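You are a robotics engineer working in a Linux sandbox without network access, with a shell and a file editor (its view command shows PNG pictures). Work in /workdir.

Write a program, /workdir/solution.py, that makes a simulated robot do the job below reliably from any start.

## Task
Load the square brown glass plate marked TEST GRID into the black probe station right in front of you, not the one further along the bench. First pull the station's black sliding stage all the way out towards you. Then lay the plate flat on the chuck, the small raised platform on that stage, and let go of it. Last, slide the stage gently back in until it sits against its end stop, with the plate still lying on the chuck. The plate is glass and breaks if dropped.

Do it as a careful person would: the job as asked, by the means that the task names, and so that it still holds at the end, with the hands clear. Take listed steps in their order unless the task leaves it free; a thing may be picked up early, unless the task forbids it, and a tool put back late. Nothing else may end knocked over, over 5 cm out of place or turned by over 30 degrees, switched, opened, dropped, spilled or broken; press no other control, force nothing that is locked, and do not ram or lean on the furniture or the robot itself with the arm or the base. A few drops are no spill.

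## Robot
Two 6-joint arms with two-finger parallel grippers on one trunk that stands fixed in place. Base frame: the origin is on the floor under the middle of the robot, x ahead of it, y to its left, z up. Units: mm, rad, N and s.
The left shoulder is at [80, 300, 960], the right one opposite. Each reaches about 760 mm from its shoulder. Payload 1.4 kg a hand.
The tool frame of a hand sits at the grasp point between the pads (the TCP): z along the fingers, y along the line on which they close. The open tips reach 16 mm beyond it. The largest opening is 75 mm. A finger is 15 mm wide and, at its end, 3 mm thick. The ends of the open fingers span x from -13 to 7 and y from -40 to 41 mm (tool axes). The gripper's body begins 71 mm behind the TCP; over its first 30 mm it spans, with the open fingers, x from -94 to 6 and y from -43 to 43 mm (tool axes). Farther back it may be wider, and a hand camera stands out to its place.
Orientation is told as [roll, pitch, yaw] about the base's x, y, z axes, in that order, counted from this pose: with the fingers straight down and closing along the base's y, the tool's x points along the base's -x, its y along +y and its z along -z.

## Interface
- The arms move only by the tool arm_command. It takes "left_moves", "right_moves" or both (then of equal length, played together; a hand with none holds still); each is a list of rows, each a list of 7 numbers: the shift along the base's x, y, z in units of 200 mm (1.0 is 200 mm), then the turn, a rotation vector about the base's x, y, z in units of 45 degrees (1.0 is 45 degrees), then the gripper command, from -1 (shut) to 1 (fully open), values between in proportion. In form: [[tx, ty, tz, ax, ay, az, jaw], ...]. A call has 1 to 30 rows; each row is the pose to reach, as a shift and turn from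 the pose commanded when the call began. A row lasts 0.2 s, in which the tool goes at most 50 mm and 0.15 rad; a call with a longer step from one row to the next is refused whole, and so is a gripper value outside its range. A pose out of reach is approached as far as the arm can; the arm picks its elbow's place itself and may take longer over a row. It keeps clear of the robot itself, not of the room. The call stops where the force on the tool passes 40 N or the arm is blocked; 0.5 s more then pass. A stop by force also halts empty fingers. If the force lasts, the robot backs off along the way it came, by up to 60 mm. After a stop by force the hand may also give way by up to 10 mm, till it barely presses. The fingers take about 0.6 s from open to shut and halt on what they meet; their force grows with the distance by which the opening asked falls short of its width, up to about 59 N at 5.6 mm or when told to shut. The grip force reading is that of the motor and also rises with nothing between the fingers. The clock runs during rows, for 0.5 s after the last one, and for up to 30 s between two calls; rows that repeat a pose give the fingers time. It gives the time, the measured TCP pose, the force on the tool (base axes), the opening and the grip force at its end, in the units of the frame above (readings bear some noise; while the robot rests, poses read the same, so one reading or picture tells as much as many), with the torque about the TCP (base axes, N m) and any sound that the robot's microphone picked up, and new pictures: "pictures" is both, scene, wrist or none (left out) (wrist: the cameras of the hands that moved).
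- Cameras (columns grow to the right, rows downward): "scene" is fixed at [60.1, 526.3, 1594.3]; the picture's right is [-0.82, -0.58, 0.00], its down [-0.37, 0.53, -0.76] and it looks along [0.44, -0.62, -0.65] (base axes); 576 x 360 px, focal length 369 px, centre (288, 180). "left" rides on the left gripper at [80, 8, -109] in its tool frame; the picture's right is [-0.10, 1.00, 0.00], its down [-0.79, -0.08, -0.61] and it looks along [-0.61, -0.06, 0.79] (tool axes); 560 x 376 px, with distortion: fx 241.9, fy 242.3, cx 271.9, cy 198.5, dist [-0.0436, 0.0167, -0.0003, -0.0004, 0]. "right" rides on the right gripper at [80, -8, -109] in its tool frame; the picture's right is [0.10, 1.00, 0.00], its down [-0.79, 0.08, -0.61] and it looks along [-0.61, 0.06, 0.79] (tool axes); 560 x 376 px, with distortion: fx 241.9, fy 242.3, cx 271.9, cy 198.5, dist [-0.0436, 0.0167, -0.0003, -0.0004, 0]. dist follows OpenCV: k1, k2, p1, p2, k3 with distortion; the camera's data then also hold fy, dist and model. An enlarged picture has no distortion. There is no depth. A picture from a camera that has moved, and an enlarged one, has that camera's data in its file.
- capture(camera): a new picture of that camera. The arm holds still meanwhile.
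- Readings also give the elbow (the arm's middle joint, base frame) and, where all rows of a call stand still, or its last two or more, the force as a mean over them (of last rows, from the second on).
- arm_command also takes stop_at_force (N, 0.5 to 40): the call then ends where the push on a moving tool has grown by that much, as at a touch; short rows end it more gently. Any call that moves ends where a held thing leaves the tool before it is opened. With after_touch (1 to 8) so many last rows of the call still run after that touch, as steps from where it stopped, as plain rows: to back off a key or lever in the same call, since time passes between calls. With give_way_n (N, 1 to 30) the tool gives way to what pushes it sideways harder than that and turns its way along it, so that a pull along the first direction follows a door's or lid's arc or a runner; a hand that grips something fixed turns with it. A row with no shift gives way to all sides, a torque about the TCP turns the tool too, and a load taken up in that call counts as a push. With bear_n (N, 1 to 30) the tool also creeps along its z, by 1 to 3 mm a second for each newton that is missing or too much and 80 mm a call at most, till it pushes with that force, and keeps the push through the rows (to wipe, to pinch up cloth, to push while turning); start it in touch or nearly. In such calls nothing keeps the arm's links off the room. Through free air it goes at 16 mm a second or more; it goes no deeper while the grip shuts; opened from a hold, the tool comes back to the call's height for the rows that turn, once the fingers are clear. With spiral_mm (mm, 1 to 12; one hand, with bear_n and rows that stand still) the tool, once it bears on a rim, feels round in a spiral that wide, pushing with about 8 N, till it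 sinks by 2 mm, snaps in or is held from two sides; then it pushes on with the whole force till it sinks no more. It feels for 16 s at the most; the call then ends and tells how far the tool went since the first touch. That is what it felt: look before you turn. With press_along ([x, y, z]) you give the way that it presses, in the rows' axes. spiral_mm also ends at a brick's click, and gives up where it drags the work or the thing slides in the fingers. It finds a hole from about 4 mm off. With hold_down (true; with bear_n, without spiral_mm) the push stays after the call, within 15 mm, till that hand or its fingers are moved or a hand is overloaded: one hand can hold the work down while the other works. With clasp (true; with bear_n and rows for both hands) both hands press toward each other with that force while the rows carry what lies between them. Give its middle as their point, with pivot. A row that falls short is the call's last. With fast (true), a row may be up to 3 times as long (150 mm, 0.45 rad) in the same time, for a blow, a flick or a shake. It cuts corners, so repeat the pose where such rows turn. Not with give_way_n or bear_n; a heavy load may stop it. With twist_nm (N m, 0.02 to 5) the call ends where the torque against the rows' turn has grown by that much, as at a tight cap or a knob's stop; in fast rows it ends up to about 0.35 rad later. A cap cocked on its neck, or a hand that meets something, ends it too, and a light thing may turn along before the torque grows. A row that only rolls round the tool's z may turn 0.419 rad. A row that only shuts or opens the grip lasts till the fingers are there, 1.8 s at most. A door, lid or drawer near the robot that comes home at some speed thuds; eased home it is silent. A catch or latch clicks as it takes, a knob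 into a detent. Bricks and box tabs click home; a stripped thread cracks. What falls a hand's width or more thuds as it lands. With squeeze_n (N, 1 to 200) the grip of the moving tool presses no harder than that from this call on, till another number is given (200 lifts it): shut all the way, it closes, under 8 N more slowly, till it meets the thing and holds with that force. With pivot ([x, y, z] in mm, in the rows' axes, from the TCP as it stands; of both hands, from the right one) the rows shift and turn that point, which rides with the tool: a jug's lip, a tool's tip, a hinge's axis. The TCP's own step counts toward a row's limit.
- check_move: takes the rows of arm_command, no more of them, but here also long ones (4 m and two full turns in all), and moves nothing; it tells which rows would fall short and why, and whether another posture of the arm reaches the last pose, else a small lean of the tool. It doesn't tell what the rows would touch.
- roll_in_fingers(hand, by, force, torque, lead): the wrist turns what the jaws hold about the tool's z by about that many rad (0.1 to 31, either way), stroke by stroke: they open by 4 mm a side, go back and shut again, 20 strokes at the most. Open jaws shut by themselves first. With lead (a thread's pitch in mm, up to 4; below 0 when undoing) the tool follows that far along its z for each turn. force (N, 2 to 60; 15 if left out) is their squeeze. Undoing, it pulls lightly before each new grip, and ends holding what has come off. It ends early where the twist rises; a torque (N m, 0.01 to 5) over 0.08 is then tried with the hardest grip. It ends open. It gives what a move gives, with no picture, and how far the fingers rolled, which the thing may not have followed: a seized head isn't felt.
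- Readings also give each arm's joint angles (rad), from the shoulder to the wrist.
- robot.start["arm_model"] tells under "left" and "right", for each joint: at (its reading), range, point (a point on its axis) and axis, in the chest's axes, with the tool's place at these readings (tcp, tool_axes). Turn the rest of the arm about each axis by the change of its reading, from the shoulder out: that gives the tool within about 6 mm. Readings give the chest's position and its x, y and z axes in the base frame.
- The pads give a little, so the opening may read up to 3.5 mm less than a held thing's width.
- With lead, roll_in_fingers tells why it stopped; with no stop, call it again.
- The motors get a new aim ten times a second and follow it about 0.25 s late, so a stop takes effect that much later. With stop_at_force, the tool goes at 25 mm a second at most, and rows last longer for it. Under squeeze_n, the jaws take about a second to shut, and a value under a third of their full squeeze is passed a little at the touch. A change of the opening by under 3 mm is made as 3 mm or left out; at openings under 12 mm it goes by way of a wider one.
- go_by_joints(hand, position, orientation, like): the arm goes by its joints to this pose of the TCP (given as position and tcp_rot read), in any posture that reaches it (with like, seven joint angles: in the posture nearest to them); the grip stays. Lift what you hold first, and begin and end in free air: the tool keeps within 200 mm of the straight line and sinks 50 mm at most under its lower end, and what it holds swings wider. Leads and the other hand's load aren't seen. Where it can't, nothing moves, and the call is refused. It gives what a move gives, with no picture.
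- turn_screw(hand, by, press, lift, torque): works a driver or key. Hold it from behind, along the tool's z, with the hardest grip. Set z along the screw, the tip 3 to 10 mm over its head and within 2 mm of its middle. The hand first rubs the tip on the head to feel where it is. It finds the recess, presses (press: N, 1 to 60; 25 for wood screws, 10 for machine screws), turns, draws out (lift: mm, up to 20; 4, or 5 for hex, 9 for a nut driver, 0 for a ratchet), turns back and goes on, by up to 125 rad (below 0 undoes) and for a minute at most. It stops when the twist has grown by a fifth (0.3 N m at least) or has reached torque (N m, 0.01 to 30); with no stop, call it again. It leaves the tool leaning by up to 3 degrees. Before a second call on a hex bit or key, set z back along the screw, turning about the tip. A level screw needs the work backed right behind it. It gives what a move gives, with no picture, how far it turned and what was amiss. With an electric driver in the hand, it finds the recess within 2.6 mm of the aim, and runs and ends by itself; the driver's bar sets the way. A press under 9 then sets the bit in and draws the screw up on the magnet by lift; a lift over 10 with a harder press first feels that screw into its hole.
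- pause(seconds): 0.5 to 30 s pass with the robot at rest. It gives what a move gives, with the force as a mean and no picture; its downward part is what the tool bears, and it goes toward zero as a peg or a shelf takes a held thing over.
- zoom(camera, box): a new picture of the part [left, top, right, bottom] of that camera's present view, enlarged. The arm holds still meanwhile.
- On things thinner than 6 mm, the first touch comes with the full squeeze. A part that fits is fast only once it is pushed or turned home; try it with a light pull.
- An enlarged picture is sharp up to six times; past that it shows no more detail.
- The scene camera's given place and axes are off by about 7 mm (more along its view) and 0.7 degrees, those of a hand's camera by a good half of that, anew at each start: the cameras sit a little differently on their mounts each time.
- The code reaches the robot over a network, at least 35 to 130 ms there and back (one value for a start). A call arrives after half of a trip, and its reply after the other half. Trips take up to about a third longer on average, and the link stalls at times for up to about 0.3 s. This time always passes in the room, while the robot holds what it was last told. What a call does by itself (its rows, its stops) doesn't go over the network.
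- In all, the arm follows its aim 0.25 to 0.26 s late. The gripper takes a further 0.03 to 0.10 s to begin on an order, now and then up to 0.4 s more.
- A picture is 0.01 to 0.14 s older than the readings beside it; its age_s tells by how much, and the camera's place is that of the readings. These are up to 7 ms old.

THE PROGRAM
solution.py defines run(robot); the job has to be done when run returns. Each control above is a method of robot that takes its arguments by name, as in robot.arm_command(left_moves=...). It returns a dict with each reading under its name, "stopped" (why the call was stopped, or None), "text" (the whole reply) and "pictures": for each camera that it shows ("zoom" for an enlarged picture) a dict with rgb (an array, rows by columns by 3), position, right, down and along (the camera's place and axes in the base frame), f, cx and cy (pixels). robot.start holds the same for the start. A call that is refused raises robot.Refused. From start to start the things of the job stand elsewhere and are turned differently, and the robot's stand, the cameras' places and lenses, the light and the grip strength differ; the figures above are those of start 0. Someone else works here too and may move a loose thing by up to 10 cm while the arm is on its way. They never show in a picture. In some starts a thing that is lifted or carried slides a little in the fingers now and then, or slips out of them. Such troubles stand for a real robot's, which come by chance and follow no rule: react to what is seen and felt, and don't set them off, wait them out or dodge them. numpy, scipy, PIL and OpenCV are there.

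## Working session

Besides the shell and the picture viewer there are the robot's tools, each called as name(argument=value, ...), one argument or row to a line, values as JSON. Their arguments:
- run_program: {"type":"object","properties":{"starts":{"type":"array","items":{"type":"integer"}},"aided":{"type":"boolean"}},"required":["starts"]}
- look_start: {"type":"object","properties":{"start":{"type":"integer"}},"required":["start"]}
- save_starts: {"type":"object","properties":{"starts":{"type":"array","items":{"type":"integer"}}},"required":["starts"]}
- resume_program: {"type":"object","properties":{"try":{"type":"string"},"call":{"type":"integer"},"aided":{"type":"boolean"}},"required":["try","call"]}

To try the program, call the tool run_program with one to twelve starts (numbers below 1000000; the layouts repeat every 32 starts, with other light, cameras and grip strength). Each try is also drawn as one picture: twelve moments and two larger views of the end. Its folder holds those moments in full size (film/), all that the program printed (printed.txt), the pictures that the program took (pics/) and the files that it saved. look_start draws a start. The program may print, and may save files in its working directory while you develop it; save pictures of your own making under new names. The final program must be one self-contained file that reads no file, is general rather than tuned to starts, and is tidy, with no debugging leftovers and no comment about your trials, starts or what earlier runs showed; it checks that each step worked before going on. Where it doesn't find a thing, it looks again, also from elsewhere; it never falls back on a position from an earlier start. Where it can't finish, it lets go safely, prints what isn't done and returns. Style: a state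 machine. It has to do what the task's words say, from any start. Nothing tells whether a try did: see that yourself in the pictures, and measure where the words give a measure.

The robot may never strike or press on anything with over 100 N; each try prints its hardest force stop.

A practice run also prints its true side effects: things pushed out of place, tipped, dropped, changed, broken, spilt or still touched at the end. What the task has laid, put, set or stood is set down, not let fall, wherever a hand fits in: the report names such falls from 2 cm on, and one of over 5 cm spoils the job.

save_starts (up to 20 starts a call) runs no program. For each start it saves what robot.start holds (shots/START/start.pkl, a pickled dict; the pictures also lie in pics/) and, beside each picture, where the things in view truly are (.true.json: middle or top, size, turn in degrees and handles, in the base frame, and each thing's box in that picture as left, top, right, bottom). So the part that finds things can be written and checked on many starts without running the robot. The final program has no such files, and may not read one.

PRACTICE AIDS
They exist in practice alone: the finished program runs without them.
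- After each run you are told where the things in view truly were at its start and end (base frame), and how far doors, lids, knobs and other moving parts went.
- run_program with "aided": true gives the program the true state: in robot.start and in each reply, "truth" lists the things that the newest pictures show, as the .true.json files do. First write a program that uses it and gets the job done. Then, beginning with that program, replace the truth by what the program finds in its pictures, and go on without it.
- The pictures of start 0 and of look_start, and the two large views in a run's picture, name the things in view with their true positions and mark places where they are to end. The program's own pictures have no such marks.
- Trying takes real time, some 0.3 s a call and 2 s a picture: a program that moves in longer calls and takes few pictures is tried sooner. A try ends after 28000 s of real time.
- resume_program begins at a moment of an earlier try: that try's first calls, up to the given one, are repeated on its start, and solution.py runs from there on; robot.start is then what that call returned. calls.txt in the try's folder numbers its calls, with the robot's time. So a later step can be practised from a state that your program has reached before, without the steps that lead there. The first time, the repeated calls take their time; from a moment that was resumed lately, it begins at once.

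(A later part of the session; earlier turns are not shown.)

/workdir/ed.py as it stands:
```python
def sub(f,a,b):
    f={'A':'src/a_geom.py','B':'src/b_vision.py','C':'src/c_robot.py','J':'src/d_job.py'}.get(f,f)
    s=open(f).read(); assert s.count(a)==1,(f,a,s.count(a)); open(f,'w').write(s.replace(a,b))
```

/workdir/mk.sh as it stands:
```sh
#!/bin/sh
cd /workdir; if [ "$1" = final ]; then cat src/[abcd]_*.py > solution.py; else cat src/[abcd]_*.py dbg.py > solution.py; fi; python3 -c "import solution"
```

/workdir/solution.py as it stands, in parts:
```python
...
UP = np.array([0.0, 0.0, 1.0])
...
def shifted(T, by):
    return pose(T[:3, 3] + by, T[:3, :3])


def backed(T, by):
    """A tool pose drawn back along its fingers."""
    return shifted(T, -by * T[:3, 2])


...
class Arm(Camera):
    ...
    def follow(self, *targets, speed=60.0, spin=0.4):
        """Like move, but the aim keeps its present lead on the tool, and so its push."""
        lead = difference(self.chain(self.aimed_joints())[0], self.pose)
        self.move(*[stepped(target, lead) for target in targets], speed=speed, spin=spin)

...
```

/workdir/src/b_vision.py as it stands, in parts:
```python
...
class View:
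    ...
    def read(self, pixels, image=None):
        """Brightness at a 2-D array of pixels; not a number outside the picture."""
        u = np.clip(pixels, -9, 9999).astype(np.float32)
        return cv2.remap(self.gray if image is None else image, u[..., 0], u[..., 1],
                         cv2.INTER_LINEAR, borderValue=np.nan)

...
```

View /workdir/runs/030_start60/film.png

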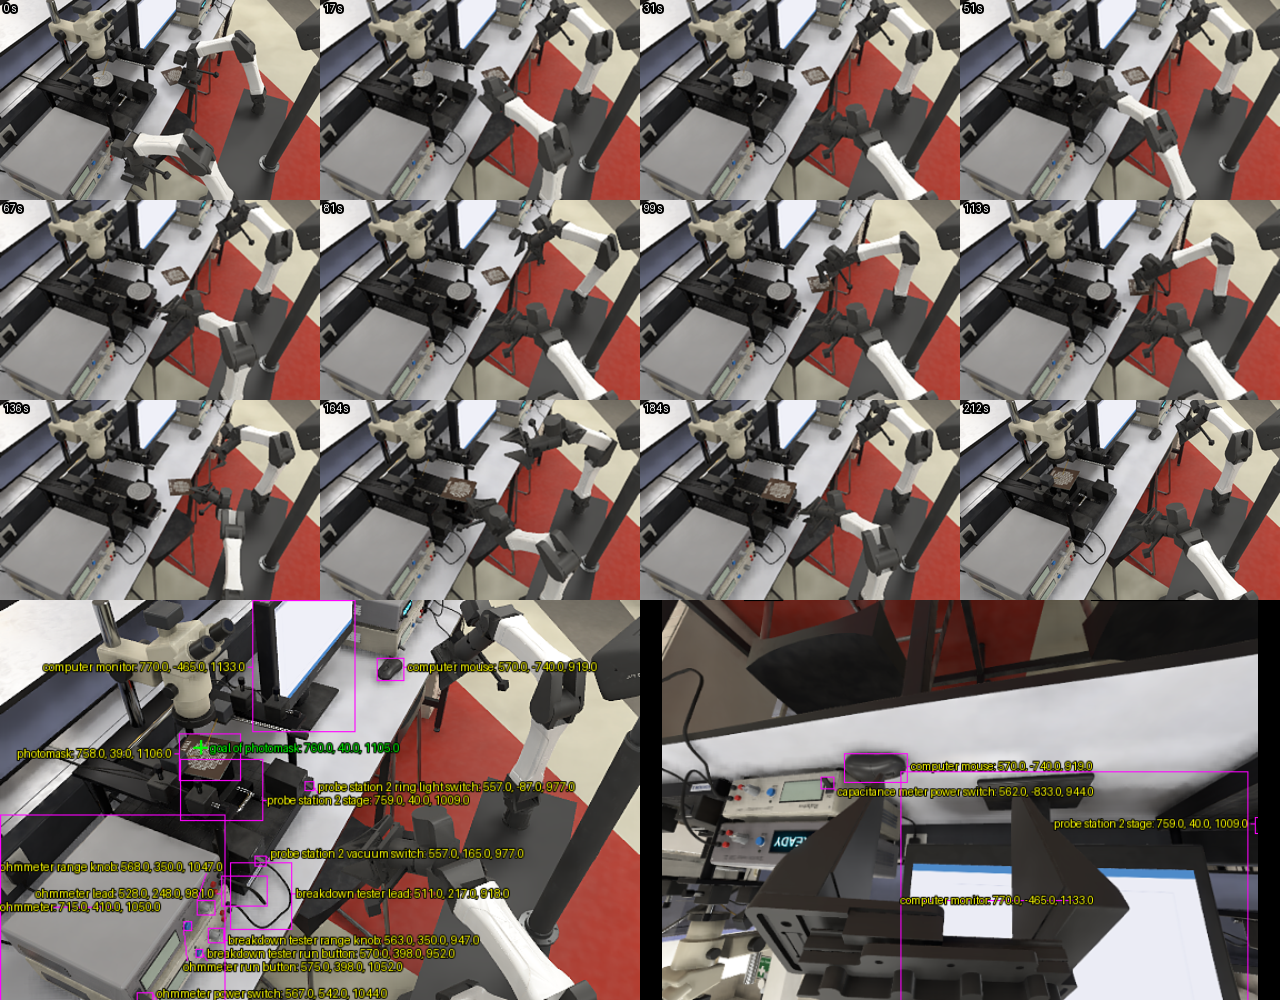

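```bash
cd /workdir && python3 - <<'E'
import glob,re,numpy as np
for d in sorted(glob.glob('runs/02[67]_*')+glob.glob('runs/030_*')):
    L=open(d+'/notes.txt').read().split('\n')
    out=[]
    for i,l in enumerate(L):
        if l.startswith('  creep') and "'step': 3.5" in l:
            rows=[L[i-1]]+L[i+1:i+7]
            P=np.array([[float(v) for v in re.search(r'\[([^\]]*)\]',r).group(1).split()] for r in rows])
            D=P[1:]-P[0]
            # offset across the fingers (dip about 30 degrees)
            across=D[:,2]*np.cos(.5)+D[:,0]*np.sin(.5)
            out.append('x%s n%s'%(np.round(D[:,0]).astype(int),np.round(across).astype(int)))
    print(d[5:],' | '.join(out))
E
```

```text
026_start37 x[  1  -2  -5  -9 -14 -27] n[ 1 -3 -6  0  8 -4] | x[  2   3  -4  -7 -14 -27] n[  4   2 -17  -2  12  -2]
026_start42 x[  0   0  -7  -9 -14 -27] n[  0   1 -11  -1   3  -4] | x[  0   1  -2  -8 -15 -25] n[  1   3 -14   4  -5  -2]
026_start47 x[  1   0  -7  -7 -14 -23] n[ 0  0 -7  1  7  2] | x[ -1   0   0  -6 -14 -23] n[ 0  2 -8  5  0  5]
026_start50 x[  1  -1  -6  -9 -14 -27] n[ 0 -1 -9 -1  7 -5] | x[  0   0  -1  -8 -15 -25] n[  1   2 -12   2  -1  -2]
026_start53 x[  0  -1  -7  -8 -13 -25] n[ 0  1 -8  0  7  3] | x[ -1   0   1  -8 -12 -26] n[ 0  1  0 -4  6  0]
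026_start54 x[  1   1  -9  -8 -13 -24] n[ 0  0 -9  3  7  3] | x[ -1   0   0  -5 -16 -23] n[ 0  1 -7  7 -2  6]
027_start55 x[  0   0  -6  -8 -14 -26] n[ 0  0 -3  3  3  1] | x[ -1   1  -1  -6 -15 -23] n[  0   3 -11   7   1   4]
027_start56 x[  0   1  -9  -8 -12 -24] n[ 0  0 -7 -2  7  3] | x[  0  -1   0  -6 -15 -24] n[  1   0 -10   9  -1   3]
027_start57 x[  1   1  -8  -8 -13 -26] n[ 1  0 -9  4  7  0] | x[ -1  -1   1  -5 -15 -25] n[ 0  0 -5  5  1  1]
027_start58 x[  1  -1  -6  -8 -12 -27] n[ 0 -1 -6  1 10 -2] | x[  0   3  -2  -8 -14 -24] n[  2   6 -12   2   2   2]
027_start59 x[  1   1  -8  -8 -13 -24] n[ 0  0 -9  4  7  2] | x[ -1  -1   2  -7 -14 -24] n[ 1  1 -7  4  1  4]
027_start60 x[  1  -1  -6  -8 -13 -25] n[ 1 -1 -6  3  6  1] | x[ -2   0  -1  -8 -14 -23] n[1 7 0 1 2 4]
027_start61 x[  1  -2  -6  -8 -13 -24] n[ 0 -2 -5  0  8  1] | x[ -1   0   0  -6 -15 -24] n[ 0  3 -7  4  1  2]
027_start62 x[  0   1  -8  -8 -12 -26] n[ 0  1 -9  1 10  1] | x[ -1   2  -1  -8 -14 -25] n[ 0  4 -9  2  1  3]
027_start63 x[  0   0  -7  -9 -14 -23] n[ 0  0 -6  1  4  7] | x[  0   1   0  -7 -16 -21] n[ 1  2 -5  3 -3  8]
030_start60 x[  0  -6  -9  -8 -12 -24] n[ 0 -2 -6 -3  9  3] | x[  0   3   1  -5 -16 -25] n[  1   5 -14  11  -2   3]
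030_start64 x[  0   2 -15 -11 -12 -23] n[  0   1 -12  -1   8   5] | x[  0   3   1  -6 -15 -25] n[ 0  5 -9  6  0  2]
030_start65 x[  0  -6  -9  -7 -12 -26] n[ 0 -7 -7  4  6 -1] | x[  2   4  -3  -6 -14 -26] n[  3   3 -19   9   3  -1]
030_start66 x[  0   1 -15 -10 -12 -23] n[  0   0 -11  -1   9   4] | x[  0   4  -1  -8 -14 -26] n[  0   6 -14   6   2   0]
030_start67 x[  0  -6  -8  -8 -11 -25] n[ 0 -6 -7  3  9  1] | x[  0   3  -1  -5 -14 -25] n[  0   6 -13   7   2   2]
030_start68 x[  0  -7  -8  -8 -13 -26] n[ 0 -3 -6 -2  8 -2] | x[  0   3   0  -7 -15 -26] n[  0   4 -11   5  -2  -2]
```

```bash
cd /workdir && python3 - <<'E'
from ed import sub
sub('J','''        for gap in (4, 10, 18, 30):
            left.follow(backed(grip, gap))
''','''        left.follow(shifted(backed(grip, 4), REVERSING_SAG * UP))
        for gap in (10, 18, 30):
            left.follow(backed(grip, gap))
''')
sub('A','''WRIST_CLEARANCE = 56.0
''','''WRIST_CLEARANCE = 56.0
REVERSING_SAG = 8.0     # how far the joints' friction lets a stretched arm sink as it turns back
''')
E
./mk.sh final && python3 - <<'E'
import ast,re,collections
s=open('/workdir/solution.py').read(); t=ast.parse(s)
words=collections.Counter(re.findall(r'[A-Za-z_]\w*',s))
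for n in ast.walk(t):
    names=[]
    if isinstance(n,(ast.FunctionDef,ast.ClassDef)): names=[n.name]
    elif isinstance(n,ast.Assign) and n in t.body: names=[x.id for x in n.targets]
    elif isinstance(n,(ast.Import,ast.ImportFrom)): names=[(a.asname or a.name) for a in n.names]
    for k in names:
        if words[k]<2: print('unused',k)
for f in ast.walk(t):
    if isinstance(f,ast.FunctionDef):
        st={x.id for x in ast.walk(f) if isinstance(x,ast.Name) and isinstance(x.ctx,ast.Store)}|{a.arg for a in f.args.args}
        ld={x.id for x in ast.walk(f) if isinstance(x,ast.Name) and isinstance(x.ctx,ast.Load)}
        if st-ld-{'_','self'}: print(f.name,st-ld-{'_','self'})
print(max(map(len,s.split('\n'))), len(s.split('\n')))
E
./mk.sh
```

```text
116 1274
```

run_program(
  starts=[65,69,70,71,72,73,74,76],
)

```text
start 65: the program ran to its end; ended at 194 s after 153 calls; force stops 0; side effects: none; picture: runs/031_start65/film.png
truly, at the start (base frame, mm): probe station 2 stage middle [809.0, 40.0, 1009.0], slid to 0.0 (shut 0.0, open 190.0); photomask middle [621.0, -271.0, 901.0], turned -92.0 degrees; probe station 2 chuck top [810.0, 40.0, 1105.0], turned -90.0 degrees; breakdown tester lead middle [561.0, 217.0, 918.0]; ohmmeter lead middle [578.0, 248.0, 981.0]; breakdown tester range knob middle [613.0, 350.0, 947.0], turned to 0.0 degrees (shut 0.0, open 180.0); breakdown tester run button middle [620.0, 398.0, 952.0], slid to -0.0 (shut 0.0, open 4.0); probe station 2 vacuum switch middle [607.0, 165.0, 977.0], turned to -0.0 degrees (shut 0.0, open 50.0); ohmmeter range knob middle [618.0, 350.0, 1047.0], turned to 0.0 degrees (shut 0.0, open 180.0); ohmmeter run button middle [625.0, 398.0, 1052.0], slid to -0.0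 (shut 0.0, open 4.0); probe station 2 ring light switch middle [607.0, -87.0, 977.0], turned to -0.0 degrees (shut 0.0, open 50.0); breakdown tester middle [760.0, 410.0, 950.0], turned -90.0 degrees; ohmmeter middle [765.0, 410.0, 1050.0], turned -90.0 degrees; lab stool middle [620.0, -130.0, 333.0], turned -110.0 degrees
truly, at the end (base frame, mm): probe station 2 stage middle [809.0, 40.0, 1009.0], slid to 0.0 (shut 0.0, open 190.0); photomask middle [804.0, 40.0, 1106.0], turned -84.0 degrees; probe station 2 chuck top [810.0, 40.0, 1105.0], turned -90.0 degrees; ohmmeter lead middle [578.0, 248.0, 981.0]; breakdown tester lead middle [561.0, 217.0, 918.0]; probe station 2 vacuum switch middle [607.0, 165.0, 977.0], turned to -0.0 degrees (shut 0.0, open 50.0); ohmmeter range knob middle [618.0, 350.0, 1047.0], turned to 0.0 degrees (shut 0.0, open 180.0); ohmmeter run button middle [625.0, 398.0, 1052.0], slid to -0.0 (shut 0.0, open 4.0); breakdown tester range knob middle [613.0, 350.0, 947.0], turned to 0.0 degrees (shut 0.0, open 180.0); breakdown tester run button middle [620.0, 398.0, 952.0], slid to -0.0 (shut 0.0, open 4.0); computer mouse middle [620.0, -740.0, 919.0], turned -10.0 degrees; probe station 2 ring light switch middle [607.0, -87.0, 977.0], turned to -0.0 degrees (shut 0.0, open 50.0); capacitance meter power switch middle [612.0, -833.0, 944.0], turned to -0.0 degrees (shut 0.0, open 50.0)
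truly, parts that move: probe station 2 stage slides from 0 (shut) to 190 (open) mm: 0 at the start, 0 to 190 on the way, 0 at the end; breakdown tester range knob turns from 0 (shut) to 180 (open) degrees: 0 at the start, 0 to 0 on the way, 0 at the end; breakdown tester run button slides from 0 (shut) to 4 (open) mm: -0 at the start, -0 to -0 on the way, -0 at the end; probe station 2 vacuum switch turns from 0 (shut) to 50 (open) degrees: -0 at the start, -0 to -0 on the way, -0 at the end; ohmmeter range knob turns from 0 (shut) to 180 (open) degrees: 0 at the start, 0 to 0 on the way, 0 at the end; ohmmeter run button slides from 0 (shut) to 4 (open) mm: -0 at the start, -0 to -0 on the way, -0 at the end; probe station 2 ring light switch turns from 0 (shut) to 50 (open) degrees: -0 at the start, -0 to -0 on the way, -0 at the end; source meter power switch turns from 0 (shut) to 50 (open) degrees: 50 at the start, 50 to 50 on the way, 50 at the end
Done.

start 69: the program ran to its end; ended at 204 s after 160 calls; force stops 0; side effects: none; picture: runs/031_start69/film.png
truly, at the start (base frame, mm): probe station 2 stage middle [809.0, -10.0, 1009.0], slid to 0.0 (shut 0.0, open 190.0); photomask middle [558.0, -222.0, 901.0], turned 173.0 degrees; probe station 2 chuck top [810.0, -10.0, 1105.0], turned -90.0 degrees; breakdown tester lead middle [561.0, 167.0, 918.0]; breakdown tester range knob middle [613.0, 300.0, 947.0], turned to 0.0 degrees (shut 0.0, open 180.0); ohmmeter lead middle [578.0, 198.0, 981.0]; breakdown tester run button middle [620.0, 348.0, 952.0], slid to -0.0 (shut 0.0, open 4.0); ohmmeter range knob middle [618.0, 300.0, 1047.0], turned to 0.0 degrees (shut 0.0, open 180.0); probe station 2 ring light switch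 middle [607.0, -137.0, 977.0], turned to -0.0 degrees (shut 0.0, open 50.0); ohmmeter run button middle [625.0, 348.0, 1052.0], slid to -0.0 (shut 0.0, open 4.0); probe station 2 vacuum switch middle [607.0, 115.0, 977.0], turned to -0.0 degrees (shut 0.0, open 50.0); breakdown tester power switch middle [612.0, 492.0, 944.0], turned to -0.0 degrees (shut 0.0, open 50.0); ohmmeter power switch middle [617.0, 492.0, 1044.0], turned to -0.0 degrees (shut 0.0, open 50.0); breakdown tester middle [760.0, 360.0, 950.0], turned -90.0 degrees; ohmmeter middle [765.0, 360.0, 1050.0], turned -90.0 degrees; lab stool middle [620.0, -180.0, 333.0], turned -110.0 degrees
truly, at the end (base frame, mm): probe station 2 stage middle [809.0, -10.0, 1009.0], slid to -0.0 (shut 0.0, open 190.0); photomask middle [808.0, -9.0, 1106.0], turned -175.0 degrees; probe station 2 chuck top [810.0, -10.0, 1105.0], turned -90.0 degrees; ohmmeter lead middle [578.0, 198.0, 981.0]; ohmmeter range knob middle [618.0, 300.0, 1047.0], turned to 0.0 degrees (shut 0.0, open 180.0); breakdown tester lead middle [561.0, 167.0, 918.0]; probe station 2 vacuum switch middle [607.0, 115.0, 977.0], turned to -0.0 degrees (shut 0.0, open 50.0); ohmmeter run button middle [625.0, 348.0, 1052.0], slid to -0.0 (shut 0.0, open 4.0); breakdown tester range knob middle [613.0, 300.0, 947.0], turned to 0.0 degrees (shut 0.0, open 180.0); breakdown tester run button middle [620.0, 348.0, 952.0], slid to -0.0 (shut 0.0, open 4.0); ohmmeter power switch middle [617.0, 492.0, 1044.0], turned to -0.0 degrees (shut 0.0, open 50.0); computer mouse middle [620.0, -790.0, 919.0], turned -10.0 degrees; breakdown tester power switch middle [612.0, 492.0, 944.0], turned to -0.0 degrees (shut 0.0, open 50.0); probe station 2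 ring light switch middle [607.0, -137.0, 977.0], turned to -0.0 degrees (shut 0.0, open 50.0)
truly, parts that move: probe station 2 stage slides from 0 (shut) to 190 (open) mm: 0 at the start, 0 to 190 on the way, -0 at the end; breakdown tester range knob turns from 0 (shut) to 180 (open) degrees: 0 at the start, 0 to 0 on the way, 0 at the end; breakdown tester run button slides from 0 (shut) to 4 (open) mm: -0 at the start, -0 to -0 on the way, -0 at the end; ohmmeter range knob turns from 0 (shut) to 180 (open) degrees: 0 at the start, 0 to 0 on the way, 0 at the end; probe station 2 ring light switch turns from 0 (shut) to 50 (open) degrees: -0 at the start, -0 to -0 on the way, -0 at the end; ohmmeter run button slides from 0 (shut) to 4 (open) mm: -0 at the start, -0 to -0 on the way, -0 at the end; probe station 2 vacuum switch turns from 0 (shut) to 50 (open) degrees: -0 at the start, -0 to -0 on the way, -0 at the end; breakdown tester power switch turns from 0 (shut) to 50 (open) degrees: -0 at the start, -0 to -0 on the way, -0 at the end
Done.

start 70: the program ran to its end; ended at 312 s after 253 calls; force stops 0; side effects: none; picture: runs/031_start70/film.png
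truly, at the start (base frame, mm): probe station 2 stage middle [809.0, 40.0, 1009.0], slid to 0.0 (shut 0.0, open 190.0); photomask middle [558.0, -126.0, 901.0], turned 75.0 degrees; probe station 2 chuck top [810.0, 40.0, 1105.0], turned -90.0 degrees; breakdown tester lead middle [561.0, 217.0, 918.0]; ohmmeter lead middle [578.0, 248.0, 981.0]; breakdown tester range knob middle [613.0, 350.0, 947.0], turned to 0.0 degrees (shut 0.0, open 180.0); probe station 2 vacuum switch middle [607.0, 165.0, 977.0], turned to -0.0 degrees (shut 0.0, open 50.0); ohmmeter range knob middle [618.0, 350.0, 1047.0], turned to 0.0 degrees (shut 0.0, open 180.0); ohmmeter run button middle [625.0, 398.0, 1052.0], slid to -0.0 (shut 0.0, open 4.0); probe station 2 ring light switch middle [607.0, -87.0, 977.0], turned to -0.0 degrees (shut 0.0, open 50.0); breakdown tester power switch middle [612.0, 542.0, 944.0], turned to -0.0 degrees (shut 0.0, open 50.0); ohmmeter power switch middle [617.0, 542.0, 1044.0], turned to -0.0 degrees (shut 0.0, open 50.0); breakdown tester middle [760.0, 410.0, 950.0], turned -90.0 degrees; ohmmeter middle [765.0, 410.0, 1050.0], turned -90.0 degrees
truly, at the end (base frame, mm): probe station 2 stage middle [809.0, 40.0, 1009.0], slid to -0.0 (shut 0.0, open 190.0); photomask middle [809.0, 38.0, 1106.0], turned 96.0 degrees; probe station 2 chuck top [810.0, 40.0, 1105.0], turned -90.0 degrees; ohmmeter lead middle [578.0, 248.0, 981.0]; breakdown tester lead middle [561.0, 217.0, 918.0]; probe station 2 vacuum switch middle [607.0, 165.0, 977.0], turned to -0.0 degrees (shut 0.0, open 50.0); ohmmeter range knob middle [618.0, 350.0, 1047.0], turned to 0.0 degrees (shut 0.0, open 180.0); ohmmeter run button middle [625.0, 398.0, 1052.0], slid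 to -0.0 (shut 0.0, open 4.0); breakdown tester range knob middle [613.0, 350.0, 947.0], turned to 0.0 degrees (shut 0.0, open 180.0); computer mouse middle [620.0, -740.0, 919.0], turned -10.0 degrees; probe station 2 ring light switch middle [607.0, -87.0, 977.0], turned to -0.0 degrees (shut 0.0, open 50.0); capacitance meter power switch middle [612.0, -833.0, 944.0], turned to -0.0 degrees (shut 0.0, open 50.0); ohmmeter power switch middle [617.0, 542.0, 1044.0], turned to -0.0 degrees (shut 0.0, open 50.0)
truly, parts that move: probe station 2 stage slides from 0 (shut) to 190 (open) mm: 0 at the start, 0 to 190 on the way, -0 at the end; breakdown tester range knob turns from 0 (shut) to 180 (open) degrees: 0 at the start, 0 to 0 on the way, 0 at the end; probe station 2 vacuum switch turns from 0 (shut) to 50 (open) degrees: -0 at the start, -0 to -0 on the way, -0 at the end; ohmmeter range knob turns from 0 (shut) to 180 (open) degrees: 0 at the start, 0 to 0 on the way, 0 at the end; ohmmeter run button slides from 0 (shut) to 4 (open) mm: -0 at the start, -0 to -0 on the way, -0 at the end; probe station 2 ring light switch turns from 0 (shut) to 50 (open) degrees: -0 at the start, -0 to -0 on the way, -0 at the end; breakdown tester power switch turns from 0 (shut) to 50 (open) degrees: -0 at the start, -0 to -0 on the way, -0 at the end; ohmmeter power switch turns from 0 (shut) to 50 (open) degrees: -0 at the start, -0 to -0 on the way, -0 at the end
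Done.

start 71: the program ran to its end; ended at 179 s after 141 calls; force stops 0; side effects: none; picture: runs/031_start71/film.png
truly, at the start (base frame, mm): probe station 2 stage middle [809.0, 40.0, 1009.0], slid to 0.0 (shut 0.0, open 190.0); photomask middle [640.0, -337.0, 901.0], turned -74.0 degrees; probe station 2 chuck top [810.0, 40.0, 1105.0], turned -90.0 degrees; breakdown tester lead middle [561.0, 217.0, 918.0]; ohmmeter lead middle [578.0, 248.0, 981.0]; breakdown tester range knob middle [613.0, 350.0, 947.0], turned to 0.0 degrees (shut 0.0, open 180.0); breakdown tester run button middle [620.0, 398.0, 952.0], slid to -0.0 (shut 0.0, open 4.0); probe station 2 vacuum switch middle [607.0, 165.0, 977.0], turned to -0.0 degrees (shut 0.0, open 50.0); ohmmeter range knob middle [618.0, 350.0, 1047.0], turned to 0.0 degrees (shut 0.0, open 180.0); ohmmeter run button middle [625.0, 398.0, 1052.0], slid to -0.0 (shut 0.0, open 4.0); probe station 2 ring light switch middle [607.0, -87.0, 977.0], turned to -0.0 degrees (shut 0.0, open 50.0); breakdown tester power switch middle [612.0, 542.0, 944.0], turned to -0.0 degrees (shut 0.0, open 50.0); ohmmeter power switch middle [617.0, 542.0, 1044.0], turned to -0.0 degrees (shut 0.0, open 50.0); breakdown tester middle [760.0, 410.0, 950.0], turned -90.0 degrees; ohmmeter middle [765.0, 410.0, 1050.0], turned -90.0 degrees
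truly, at the end (base frame, mm): probe station 2 stage middle [809.0, 40.0, 1009.0], slid to -0.0 (shut 0.0, open 190.0); photomask middle [810.0, 41.0, 1106.0], turned -85.0 degrees; probe station 2 chuck top [810.0, 40.0, 1105.0], turned -90.0 degrees; ohmmeter lead middle [578.0, 248.0, 981.0]; breakdown tester lead middle [561.0, 217.0, 918.0]; probe station 2 vacuum switch middle [607.0, 165.0, 977.0], turned to -0.0 degrees (shut 0.0, open 50.0); ohmmeter range knob middle [618.0, 350.0, 1047.0], turned to 0.0 degrees (shut 0.0, open 180.0); ohmmeter run button middle [625.0, 398.0, 1052.0], slid to -0.0 (shut 0.0, open 4.0); breakdown tester range knob middle [613.0, 350.0, 947.0], turned to 0.0 degrees (shut 0.0, open 180.0); breakdown tester run button middle [620.0, 398.0, 952.0], slid to -0.0 (shut 0.0, open 4.0); computer mouse middle [620.0, -740.0, 919.0], turned -10.0 degrees; probe station 2 ring light switch middle [607.0, -87.0, 977.0], turned to -0.0 degrees (shut 0.0, open 50.0); capacitance meter power switch middle [612.0, -833.0, 944.0], turned to -0.0 degrees (shut 0.0, open 50.0)
truly, parts that move: probe station 2 stage slides from 0 (shut) to 190 (open) mm: 0 at the start, 0 to 190 on the way, -0 at the end; breakdown tester range knob turns from 0 (shut) to 180 (open) degrees: 0 at the start, 0 to 0 on the way, 0 at the end; breakdown tester run button slides from 0 (shut) to 4 (open) mm: -0 at the start, -0 to -0 on the way, -0 at the end; probe station 2 vacuum switch turns from 0 (shut) to 50 (open) degrees: -0 at the start, -0 to -0 on the way, -0 at the end; ohmmeter range knob turns from 0 (shut) to 180 (open) degrees: 0 at the start, 0 to 0 on the way, 0 at the end; ohmmeter run button slides from 0 (shut) to 4 (open) mm: -0 at the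 start, -0 to -0 on the way, -0 at the end; probe station 2 ring light switch turns from 0 (shut) to 50 (open) degrees: -0 at the start, -0 to -0 on the way, -0 at the end; breakdown tester power switch turns from 0 (shut) to 50 (open) degrees: -0 at the start, -0 to -0 on the way, -0 at the end
Done.

start 72: the program ran to its end; ended at 182 s after 143 calls; force stops 0; side effects: none; picture: runs/031_start72/film.png
truly, at the start (base frame, mm): probe station 2 stage middle [809.0, 40.0, 1009.0], slid to 0.0 (shut 0.0, open 190.0); photomask middle [555.0, -326.0, 901.0], turned 6.0 degrees; probe station 2 chuck top [810.0, 40.0, 1105.0], turned -90.0 degrees; breakdown tester lead middle [561.0, 217.0, 918.0]; ohmmeter lead middle [578.0, 248.0, 981.0]; breakdown tester range knob middle [613.0, 350.0, 947.0], turned to 0.0 degrees (shut 0.0, open 180.0); breakdown tester run button middle [620.0, 398.0, 952.0], slid to -0.0 (shut 0.0, open 4.0); ohmmeter range knob middle [618.0, 350.0, 1047.0], turned to 0.0 degrees (shut 0.0, open 180.0); ohmmeter run button middle [625.0, 398.0, 1052.0], slid to -0.0 (shut 0.0, open 4.0); probe station 2 ring light switch middle [607.0, -87.0, 977.0], turned to -0.0 degrees (shut 0.0, open 50.0); breakdown tester power switch middle [612.0, 542.0, 944.0], turned to -0.0 degrees (shut 0.0, open 50.0); ohmmeter power switch middle [617.0, 542.0, 1044.0], turned to -0.0 degrees (shut 0.0, open 50.0); breakdown tester middle [760.0, 410.0, 950.0], turned -90.0 degrees; ohmmeter middle [765.0, 410.0, 1050.0], turned -90.0 degrees
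truly, at the end (base frame, mm): probe station 2 stage middle [809.0, 40.0, 1009.0], slid to -0.0 (shut 0.0, open 190.0); photomask middle [809.0, 39.0, 1106.0], turned 5.0 degrees; probe station 2 chuck top [810.0, 40.0, 1105.0], turned -90.0 degrees; ohmmeter lead middle [578.0, 248.0, 981.0]; breakdown tester lead middle [561.0, 217.0, 918.0]; probe station 2 vacuum switch middle [607.0, 165.0, 977.0], turned to -0.0 degrees (shut 0.0, open 50.0); ohmmeter range knob middle [618.0, 350.0, 1047.0], turned to 0.0 degrees (shut 0.0, open 180.0); ohmmeter run button middle [625.0, 398.0, 1052.0], slid to -0.0 (shut 0.0, open 4.0); breakdown tester range knob middle [613.0, 350.0, 947.0], turned to 0.0 degrees (shut 0.0, open 180.0); breakdown tester run button middle [620.0, 398.0, 952.0], slid to -0.0 (shut 0.0, open 4.0); computer mouse middle [620.0, -740.0, 919.0], turned -10.0 degrees; probe station 2 ring light switch middle [607.0, -87.0, 977.0], turned to -0.0 degrees (shut 0.0, open 50.0); capacitance meter power switch middle [612.0, -833.0, 944.0], turned to -0.0 degrees (shut 0.0, open 50.0); ohmmeter power switch middle [617.0, 542.0, 1044.0], turned to -0.0 degrees (shut 0.0, open 50.0)
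truly, parts that move: probe station 2 stage slides from 0 (shut) to 190 (open) mm: 0 at the start, 0 to 190 on the way, -0 at the end; breakdown tester range knob turns from 0 (shut) to 180 (open) degrees: 0 at the start, 0 to 0 on the way, 0 at the end; breakdown tester run button slides from 0 (shut) to 4 (open) mm: -0 at the start, -0 to -0 on the way, -0 at the end; ohmmeter range knob turns from 0 (shut) to 180 (open) degrees: 0 at the start, 0 to 0 on the way, 0 at the end; ohmmeter run button slides from 0 (shut) to 4 (open) mm: -0 at the start, -0 to -0 on the way, -0 at the end; probe station 2 ring light switch turns from 0 (shut) to 50 (open) degrees: -0 at the start, -0 to -0 on the way, -0 at the end; breakdown tester power switch turns from 0 (shut) to 50 (open) degrees: -0 at the start, -0 to -0 on the way, -0 at the end; ohmmeter power switch turns from 0 (shut) to 50 (open) degrees: -0 at the start, -0 to -0 on the way, -0 at the end
Done.

start 73: the program ran to its end; ended at 217 s after 169 calls; force stops 0; side effects: none; picture: runs/031_start73/film.png
truly, at the start (base frame, mm): probe station 2 stage middle [759.0, 90.0, 1009.0], slid to 0.0 (shut 0.0, open 190.0); photomask middle [568.0, -263.0, 901.0], turned -28.0 degrees; probe station 2 chuck top [760.0, 90.0, 1105.0], turned -90.0 degrees; breakdown tester lead middle [511.0, 267.0, 918.0]; ohmmeter lead middle [528.0, 298.0, 980.0]; breakdown tester range knob middle [563.0, 400.0, 947.0], turned to 0.0 degrees (shut 0.0, open 180.0); breakdown tester run button middle [570.0, 448.0, 952.0], slid to -0.0 (shut 0.0, open 4.0); ohmmeter range knob middle [568.0, 400.0, 1047.0], turned to 0.0 degrees (shut 0.0, open 180.0); ohmmeter run button middle [575.0, 448.0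, 1052.0], slid to -0.0 (shut 0.0, open 4.0); probe station 2 ring light switch middle [557.0, -37.0, 977.0], turned to -0.0 degrees (shut 0.0, open 50.0); breakdown tester middle [710.0, 460.0, 950.0], turned -90.0 degrees; ohmmeter middle [715.0, 460.0, 1050.0], turned -90.0 degrees; lab stool middle [570.0, -80.0, 333.0], turned -110.0 degrees
truly, at the end (base frame, mm): probe station 2 stage middle [759.0, 90.0, 1009.0], slid to -0.0 (shut 0.0, open 190.0); photomask middle [760.0, 89.0, 1106.0], turned -84.0 degrees; probe station 2 chuck top [760.0, 90.0, 1105.0], turned -90.0 degrees; ohmmeter lead middle [528.0, 298.0, 981.0]; probe station 2 vacuum switch middle [557.0, 215.0, 977.0], turned to -0.0 degrees (shut 0.0, open 50.0); breakdown tester lead middle [511.0, 267.0, 918.0]; ohmmeter range knob middle [568.0, 400.0, 1047.0], turned to 0.0 degrees (shut 0.0, open 180.0); computer mouse middle [570.0, -690.0, 919.0], turned -10.0 degrees; ohmmeter run button middle [575.0, 448.0, 1052.0], slid to -0.0 (shut 0.0, open 4.0); breakdown tester range knob middle [563.0, 400.0, 947.0], turned to 0.0 degrees (shut 0.0, open 180.0); probe station 2 ring light switch middle [557.0, -37.0, 977.0], turned to -0.0 degrees (shut 0.0, open 50.0); capacitance meter power switch middle [562.0, -783.0, 944.0], turned to -0.0 degrees (shut 0.0, open 50.0); breakdown tester run button middle [570.0, 448.0, 952.0], slid to -0.0 (shut 0.0, open 4.0); computer monitor middle [770.0, -415.0, 1133.0], turned -90.0 degrees
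truly, parts that move: probe station 2 stage slides from 0 (shut) to 190 (open) mm: 0 at the start, 0 to 190 on the way, -0 at the end; breakdown tester range knob turns from 0 (shut) to 180 (open) degrees: 0 at the start, 0 to 0 on the way, 0 at the end; breakdown tester run button slides from 0 (shut) to 4 (open) mm: -0 at the start, -0 to -0 on the way, -0 at the end; ohmmeter range knob turns from 0 (shut) to 180 (open) degrees: 0 at the start, 0 to 0 on the way, 0 at the end; ohmmeter run button slides from 0 (shut) to 4 (open) mm: -0 at the start, -0 to -0 on the way, -0 at the end; probe station 2 ring light switch turns from 0 (shut) to 50 (open) degrees: -0 at the start, -0 to -0 on the way, -0 at the end; probe station 2 vacuum switch turns from 0 (shut) to 50 (open) degrees: -0 at the start, -0 to -0 on the way, -0 at the end; probe station 2 probe lift lever turns from 0 (shut) to 36 (open) degrees: 36 at the start, 36 to 36 on the way, 36 at the end
Done.

start 74: the program ran to its end; ended at 189 s after 146 calls; force stops 0; side effects: none; picture: runs/031_start74/film.png
truly, at the start (base frame, mm): probe station 2 stage middle [809.0, -10.0, 1009.0], slid to 0.0 (shut 0.0, open 190.0); photomask middle [600.0, -398.0, 901.0], turned -89.0 degrees; probe station 2 chuck top [810.0, -10.0, 1105.0], turned -90.0 degrees; breakdown tester lead middle [561.0, 167.0, 918.0]; breakdown tester range knob middle [613.0, 300.0, 947.0], turned to 0.0 degrees (shut 0.0, open 180.0); ohmmeter lead middle [578.0, 198.0, 981.0]; ohmmeter range knob middle [618.0, 300.0, 1047.0], turned to 0.0 degrees (shut 0.0, open 180.0); probe station 2 ring light switch middle [607.0, -137.0, 977.0], turned to -0.0 degrees (shut 0.0, open 50.0); breakdown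 tester power switch middle [612.0, 492.0, 944.0], turned to -0.0 degrees (shut 0.0, open 50.0); probe station 2 vacuum switch middle [607.0, 115.0, 977.0], turned to -0.0 degrees (shut 0.0, open 50.0); breakdown tester middle [760.0, 360.0, 950.0], turned -90.0 degrees; ohmmeter middle [765.0, 360.0, 1050.0], turned -90.0 degrees; lab stool middle [620.0, -180.0, 333.0], turned -110.0 degrees
truly, at the end (base frame, mm): probe station 2 stage middle [809.0, -10.0, 1009.0], slid to -0.0 (shut 0.0, open 190.0); photomask middle [809.0, -9.0, 1106.0], turned -86.0 degrees; probe station 2 chuck top [810.0, -10.0, 1105.0], turned -90.0 degrees; ohmmeter lead middle [578.0, 198.0, 981.0]; ohmmeter range knob middle [618.0, 300.0, 1047.0], turned to 0.0 degrees (shut 0.0, open 180.0); breakdown tester lead middle [561.0, 167.0, 918.0]; probe station 2 vacuum switch middle [607.0, 115.0, 977.0], turned to -0.0 degrees (shut 0.0, open 50.0); breakdown tester range knob middle [613.0, 300.0, 947.0], turned to 0.0 degrees (shut 0.0, open 180.0); computer mouse middle [620.0, -790.0, 919.0], turned -10.0 degrees
truly, parts that move: probe station 2 stage slides from 0 (shut) to 190 (open) mm: 0 at the start, 0 to 190 on the way, -0 at the end; breakdown tester range knob turns from 0 (shut) to 180 (open) degrees: 0 at the start, 0 to 0 on the way, 0 at the end; ohmmeter range knob turns from 0 (shut) to 180 (open) degrees: 0 at the start, 0 to 0 on the way, 0 at the end; probe station 2 ring light switch turns from 0 (shut) to 50 (open) degrees: -0 at the start, -0 to -0 on the way, -0 at the end; breakdown tester power switch turns from 0 (shut) to 50 (open) degrees: -0 at the start, -0 to -0 on the way, -0 at the end; probe station 2 vacuum switch turns from 0 (shut) to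 50 (open) degrees: -0 at the start, -0 to -0 on the way, -0 at the end; probe station 2 probe lift lever turns from 0 (shut) to 36 (open) degrees: 36 at the start, 36 to 36 on the way, 36 at the end; ohmmeter run button slides from 0 (shut) to 4 (open) mm: -0 at the start, -0 to -0 on the way, -0 at the end
Done.

start 76: the program ran to its end; ended at 197 s after 149 calls; force stops 0; side effects: none; picture: runs/031_start76/film.png
truly, at the start (base frame, mm): probe station 2 stage middle [759.0, 40.0, 1009.0], slid to 0.0 (shut 0.0, open 190.0); photomask middle [528.0, -283.0, 901.0], turned 21.0 degrees; probe station 2 chuck top [760.0, 40.0, 1105.0], turned -90.0 degrees; breakdown tester lead middle [511.0, 217.0, 918.0]; breakdown tester range knob middle [563.0, 350.0, 947.0], turned to 0.0 degrees (shut 0.0, open 180.0); breakdown tester run button middle [570.0, 398.0, 952.0], slid to -0.0 (shut 0.0, open 4.0); probe station 2 vacuum switch middle [557.0, 165.0, 977.0], turned to -0.0 degrees (shut 0.0, open 50.0); ohmmeter range knob middle [568.0, 350.0, 1047.0], turned to 0.0 degrees (shut 0.0, open 180.0); ohmmeter run button middle [575.0, 398.0, 1052.0], slid to -0.0 (shut 0.0, open 4.0); probe station 2 ring light switch middle [557.0, -87.0, 977.0], turned to -0.0 degrees (shut 0.0, open 50.0); breakdown tester power switch middle [562.0, 542.0, 944.0], turned to -0.0 degrees (shut 0.0, open 50.0); ohmmeter power switch middle [567.0, 542.0, 1044.0], turned to -0.0 degrees (shut 0.0, open 50.0); breakdown tester middle [710.0, 410.0, 950.0], turned -90.0 degrees; ohmmeter middle [715.0, 410.0, 1050.0], turned -90.0 degrees; lab stool middle [570.0, -130.0, 333.0], turned -110.0 degrees
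truly, at the end (base frame, mm): probe station 2 stage middle [759.0, 40.0, 1009.0], slid to -0.0 (shut 0.0, open 190.0); photomask middle [759.0, 40.0, 1106.0], turned 5.0 degrees; probe station 2 chuck top [760.0, 40.0, 1105.0], turned -90.0 degrees; ohmmeter lead middle [528.0, 248.0, 981.0]; probe station 2 vacuum switch middle [557.0, 165.0, 977.0], turned to -0.0 degrees (shut 0.0, open 50.0); breakdown tester lead middle [511.0, 217.0, 918.0]; ohmmeter range knob middle [568.0, 350.0, 1047.0], turned to 0.0 degrees (shut 0.0, open 180.0); ohmmeter run button middle [575.0, 398.0, 1052.0], slid to -0.0 (shut 0.0, open 4.0); breakdown tester range knob middle [563.0, 350.0, 947.0], turned to 0.0 degrees (shut 0.0, open 180.0); breakdown tester run button middle [570.0, 398.0, 952.0], slid to -0.0 (shut 0.0, open 4.0); computer mouse middle [570.0, -740.0, 919.0], turned -10.0 degrees; probe station 2 ring light switch middle [557.0, -87.0, 977.0], turned to -0.0 degrees (shut 0.0, open 50.0); source meter power switch middle [567.0, -833.0, 1056.0], turned to 50.0 degrees (shut 0.0, open 50.0); computer monitor middle [770.0, -465.0, 1133.0], turned -90.0 degrees; ohmmeter power switch middle [567.0, 542.0, 1044.0], turned to -0.0 degrees (shut 0.0, open 50.0); capacitance meter power switch middle [562.0, -833.0, 944.0], turned to -0.0 degrees (shut 0.0, open 50.0)
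truly, parts that move: probe station 2 stage slides from 0 (shut) to 190 (open) mm: 0 at the start, 0 to 190 on the way, -0 at the end; breakdown tester range knob turns from 0 (shut) to 180 (open) degrees: 0 at the start, 0 to 0 on the way, 0 at the end; breakdown tester run button slides from 0 (shut) to 4 (open) mm: -0 at the start, -0 to -0 on the way, -0 at the end; probe station 2 vacuum switch turns from 0 (shut) to 50 (open) degrees: -0 at the start, -0 to -0 on the way, -0 at the end; ohmmeter range knob turns from 0 (shut) to 180 (open) degrees: 0 at the start, 0 to 0 on the way, 0 at the end; ohmmeter run button slides from 0 (shut) to 4 (open) mm: -0 at the start, -0 to -0 on the way, -0 at the end; probe station 2 ring light switch turns from 0 (shut) to 50 (open) degrees: -0 at the start, -0 to -0 on the way, -0 at the end; breakdown tester power switch turns from 0 (shut) to 50 (open) degrees: -0 at the start, -0 to -0 on the way, -0 at the end
Done.
```

```bash
cd /workdir && python3 - <<'E'
import glob,re,numpy as np
for d in sorted(glob.glob('runs/031_*')):
    L=open(d+'/notes.txt').read().split('\n')
    out=[]
    for i,l in enumerate(L):
        if l.startswith('  creep') and "'step': 3.5" in l:
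            rows=[L[i-1]]+L[i+1:i+7]
            P=np.array([[float(v) for v in re.search(r'\[([^\]]*)\]',r).group(1).split()] for r in rows])
            D=P[1:]-P[0]
            across=D[:,2]*np.cos(.5)+D[:,0]*np.sin(.5)
            out.append('x%s n%s'%(np.round(D[:,0]).astype(int),np.round(across).astype(int)))
    print(d[5:],' | '.join(out), 'presses',sum(l.startswith('  press') for l in L))
E
sed -n '/done check_pulled/,/done take_plate/p' runs/031_start70/notes.txt | grep -v "^    \.\|capture\|edge" | cut -c1-130
```

```text
031_start65 x[  0  -1  -7  -7 -16 -24] n[-1 -2  0  6  0  3] | x[  1   4  -3  -6 -14 -26] n[  2   8 -17  11   2  -1] presses 1
031_start69 x[  0  -6  -7  -6 -15 -26] n[ 1 -5  0  4  0  1] | x[  0   3  -2  -9 -14 -26] n[  1  10 -12   4  -3  -1] presses 2
031_start70 x[  0  -5  -7  -8 -15 -24] n[ 1 -4  0  3  3  3] | x[  1   3  -1  -6 -16 -27] n[ 2  5 -5  5 -2  1] presses 9
031_start71 x[  0  -4  -8  -7 -15 -26] n[ 0 -4  1  4  1  2] | x[  2   5  -3  -8 -13 -26] n[ 10   7 -15   6   6  -1] presses 1
031_start72 x[  0  -4  -7  -8 -14 -26] n[ 1 -5  2  2  3  1] | x[  0   0   0  -8 -15 -26] n[ 1  1 -3  4  0  1] presses 1
031_start73 x[  0  -4  -7  -8 -14 -24] n[ 0 -1  0  3  4  4] | x[  0  -1   4  -7 -14 -24] n[0 0 5 2 0 3] presses 2
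031_start74 x[  0  -6  -7  -7 -17 -26] n[ 0 -3 -2  4 -6 -1] | x[  0   2  -1  -8 -15 -26] n[ 1  6 -8  2 -3 -3] presses 1
031_start76 x[  0   1 -14 -10 -12 -23] n[ 0  0 -2  3  1  7] | x[  0   4   2  -7 -15 -24] n[ 0  5 -1  4  1  1] presses 1
== done check_pulled t75 out 190.0 
  plate right v14 [ 553.1 -126.2  900. ] yaw 74.5 tilt [ 0.1 -0. ] 
  plate right v16 [ 552.6 -127.7  900.8] yaw 74.1 tilt [ 0.1 -0.2] 
  press [ 554.1 -127.2  917.7] 72.0 yaw 19 dip 52 [-31.    0.5  -0. ] 0.0 9
  plate right v18 [ 550.5 -128.1  900.2] yaw 74.4 tilt [ 0.1 -0.3] 
  plate right v19 [ 551.7 -127.9  900. ] yaw 74.2 tilt [ 0.2 -0.4] 
  plate right v20 [ 534.  -124.3  900. ] yaw 77.0 tilt [ 0.2 -0.3] 
  plate right v21 [ 523.8 -123.4  900.2] yaw 79.4 tilt [ 0.2 -0.3] 
  plate right v22 [ 520.  -139.   900.4] yaw 83.7 tilt [ 0.2 -0.3] 
== done slide_plate t96 out 190.0 
  plate right v23 [ 522.8 -136.9  899.8] yaw 83.7 tilt [ 0.1 -0.1] 
  press [ 522.8 -136.9  916.2] 72.0 yaw -18 dip 46 [ -0.5 -78.3   0. ] 29.0 9
  plate right v25 [ 520.  -137.8  900. ] yaw 83.4 tilt [ 0.1 -0.4] 
  plate right v26 [ 520.6 -135.1  899. ] yaw 84.2 tilt [ 0.3 -0.6] 
  plate right v27 [ 522.1 -139.6  899.9] yaw 83.9 tilt [ 0.1 -0.1] 
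== done slide_plate t111 out 190.0 
  plate right v28 [ 524.7 -137.3  899.9] yaw 83.9 tilt [ 0.1 -0. ] 
  press [ 524.6 -137.2  916.2] 72.0 yaw -18 dip 46 [ -2.  -77.9   0. ] 29.0 9
  plate right v30 [ 522.1 -138.1  899.8] yaw 83.7 tilt [ 0.1 -0.4] 
  plate right v31 [ 523.  -135.3  899.5] yaw 84.0 tilt [ 0.3 -0.6] 
  plate right v32 [ 524.4 -139.9  899.6] yaw 83.7 tilt [ 0.2 -0.1] 
== done slide_plate t127 out 190.0 
  plate right v33 [ 527.4 -137.   899.8] yaw 83.9 tilt [ 0.1 -0. ] 
  press [ 527.3 -137.   916.2] 72.0 yaw -18 dip 46 [ -4.5 -78.2   0. ] 29.0 9
  plate right v35 [ 524.  -137.7  899.4] yaw 83.7 tilt [ 0.2 -0.3] 
  plate right v36 [ 524.6 -135.4  899.3] yaw 84.2 tilt [ 0.3 -0.6] 
  plate right v37 [ 526.2 -139.8  899.6] yaw 83.9 tilt [ 0.2 -0.1] 
== done slide_plate t142 out 190.0 
  plate right v38 [ 528.4 -136.8  900. ] yaw 84.0 tilt [ 0.1 -0. ] 
  press [ 528.3 -136.8  916.4] 72.0 yaw -18 dip 46 [ -6.5 -78.3   0. ] 29.0 9
  plate right v40 [ 526.  -138.1  899.9] yaw 83.7 tilt [ 0.1 -0.4] 
  plate right v41 [ 526.3 -135.1  899.2] yaw 84.2 tilt [ 0.2 -0.6] 
  plate right v42 [ 528.1 -140.1  899.7] yaw 83.9 tilt [ 0.1 -0.1] 
== done slide_plate t157 out 190.0 
  plate right v43 [ 530.8 -137.6  900.1] yaw 84.0 tilt [ 0.1 -0.1] 
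  press [ 532.4 -137.5  917. ] 72.0 yaw 2 dip 52 [ -8.  -77.6   0. ] 29.0 9
  plate right v45 [ 527.7 -137.8  900.2] yaw 84.0 tilt [ 0.1 -0.4] 
  plate right v46 [ 530.4 -135.7  899.7] yaw 84.1 tilt [ 0.2 -0.5] 
  plate right v47 [ 538.8 -203.6  899.6] yaw 89.1 tilt [ 0.2 -0.2] 
  plate right v48 [ 538.8 -203.6  900. ] yaw 89.1 tilt [ 0.2 -0.2] 
  plate right v49 [ 537.  -204.1  900.1] yaw 89.4 tilt [ 0.2 -0.1] 
  plate right v50 [ 535.6 -204.2  900.2] yaw 89.5 tilt [ 0.2 -0.2] 
== done slide_plate t176 out 190.0 
  plate right v51 [ 538.6 -202.4  900.5] yaw 89.5 tilt [ 0.1 -0.1] 
  press [ 540.3 -202.4  917.4] 72.0 yaw -0 dip 52 [-16.5   0.1  -0. ] 0.0 9
  plate right v53 [ 535.7 -201.1  900.1] yaw 89.6 tilt [ 0.1 -0.2] 
  plate right v54 [ 538.7 -200.2  899.9] yaw 89.5 tilt [ 0.1 -0.3] 
  plate right v55 [ 532.2 -199.5  900.2] yaw 88.8 tilt [ 0.2 -0.4] 
  plate right v56 [ 523.2 -218.3  899.7] yaw 97.8 tilt [ 0.2 -0.2] 
== done slide_plate t192 out 190.0 
  plate right v57 [ 526.2 -220.   900.6] yaw 97.5 tilt [ 0.1 -0. ] 
  press [ 527.8 -220.3  917.5] 72.0 yaw -9 dip 52 [-4.  -0.2  0. ] 15.0 9
  plate right v59 [ 523.3 -218.4  900. ] yaw 97.5 tilt [ 0.1 -0.2] 
  plate right v60 [ 526.9 -217.6  899.7] yaw 97.2 tilt [ 0.1 -0.4] 
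  plate right v61 [ 530.6 -222.7  899.8] yaw 102.0 tilt [ 0.2 -0.4] 
  plate right v62 [ 530.9 -222.9  900.1] yaw 102.4 tilt [ 0.2 -0.3] 
  plate right v63 [ 531. -226.  900.] yaw 102.4 tilt [ 0.2 -0.2] 
== done slide_plate t208 out 190.0 
  plate right v64 [ 533.7 -224.5  900.6] yaw 102.4 tilt [ 0.1 -0.1] 
  press [ 535.4 -224.7  917.5] 72.0 yaw -7 dip 52 [-12.   -0.2   0. ] 10.0 9
  plate right v66 [ 531.  -224.   900.4] yaw 102.3 tilt [ 0.  -0.2] 
  plate right v67 [ 532.9 -223.7  899.7] yaw 102.9 tilt [ 0.1 -0.3] 
  plate right v68 [ 533.9 -228.5  899.6] yaw 104.0 tilt [ 0.2 -0.3] 
  plate right v69 [ 527.8 -226.2  900.3] yaw 106.1 tilt [ 0.2 -0.3] 
  plate right v70 [ 523.  -225.7  900.1] yaw 106.5 tilt [ 0.2 -0.3] 
== done slide_plate t226 out 190.0 
  plate right v71 [ 526.3 -227.6  899.9] yaw 106.1 tilt [ 0.2 -0.1] 
  plate right v73 [ 525.7 -226.2  903.9] yaw 106.0 tilt [-0.2  0.1] 
  plate left v74 [ 524.8 -229.4  901.3] yaw 106.3 tilt [0.2 0. ] 
  plate right v75 [ 525.9 -226.2  903.7] yaw 106.0 tilt [-0.1  0.2] 
  plate right v76 [ 526.1 -226.6  904.2] yaw 106.0 tilt [-0.7  0.4] 
== done take_plate t247 out 190.0 [-0.  0.  2.]
```

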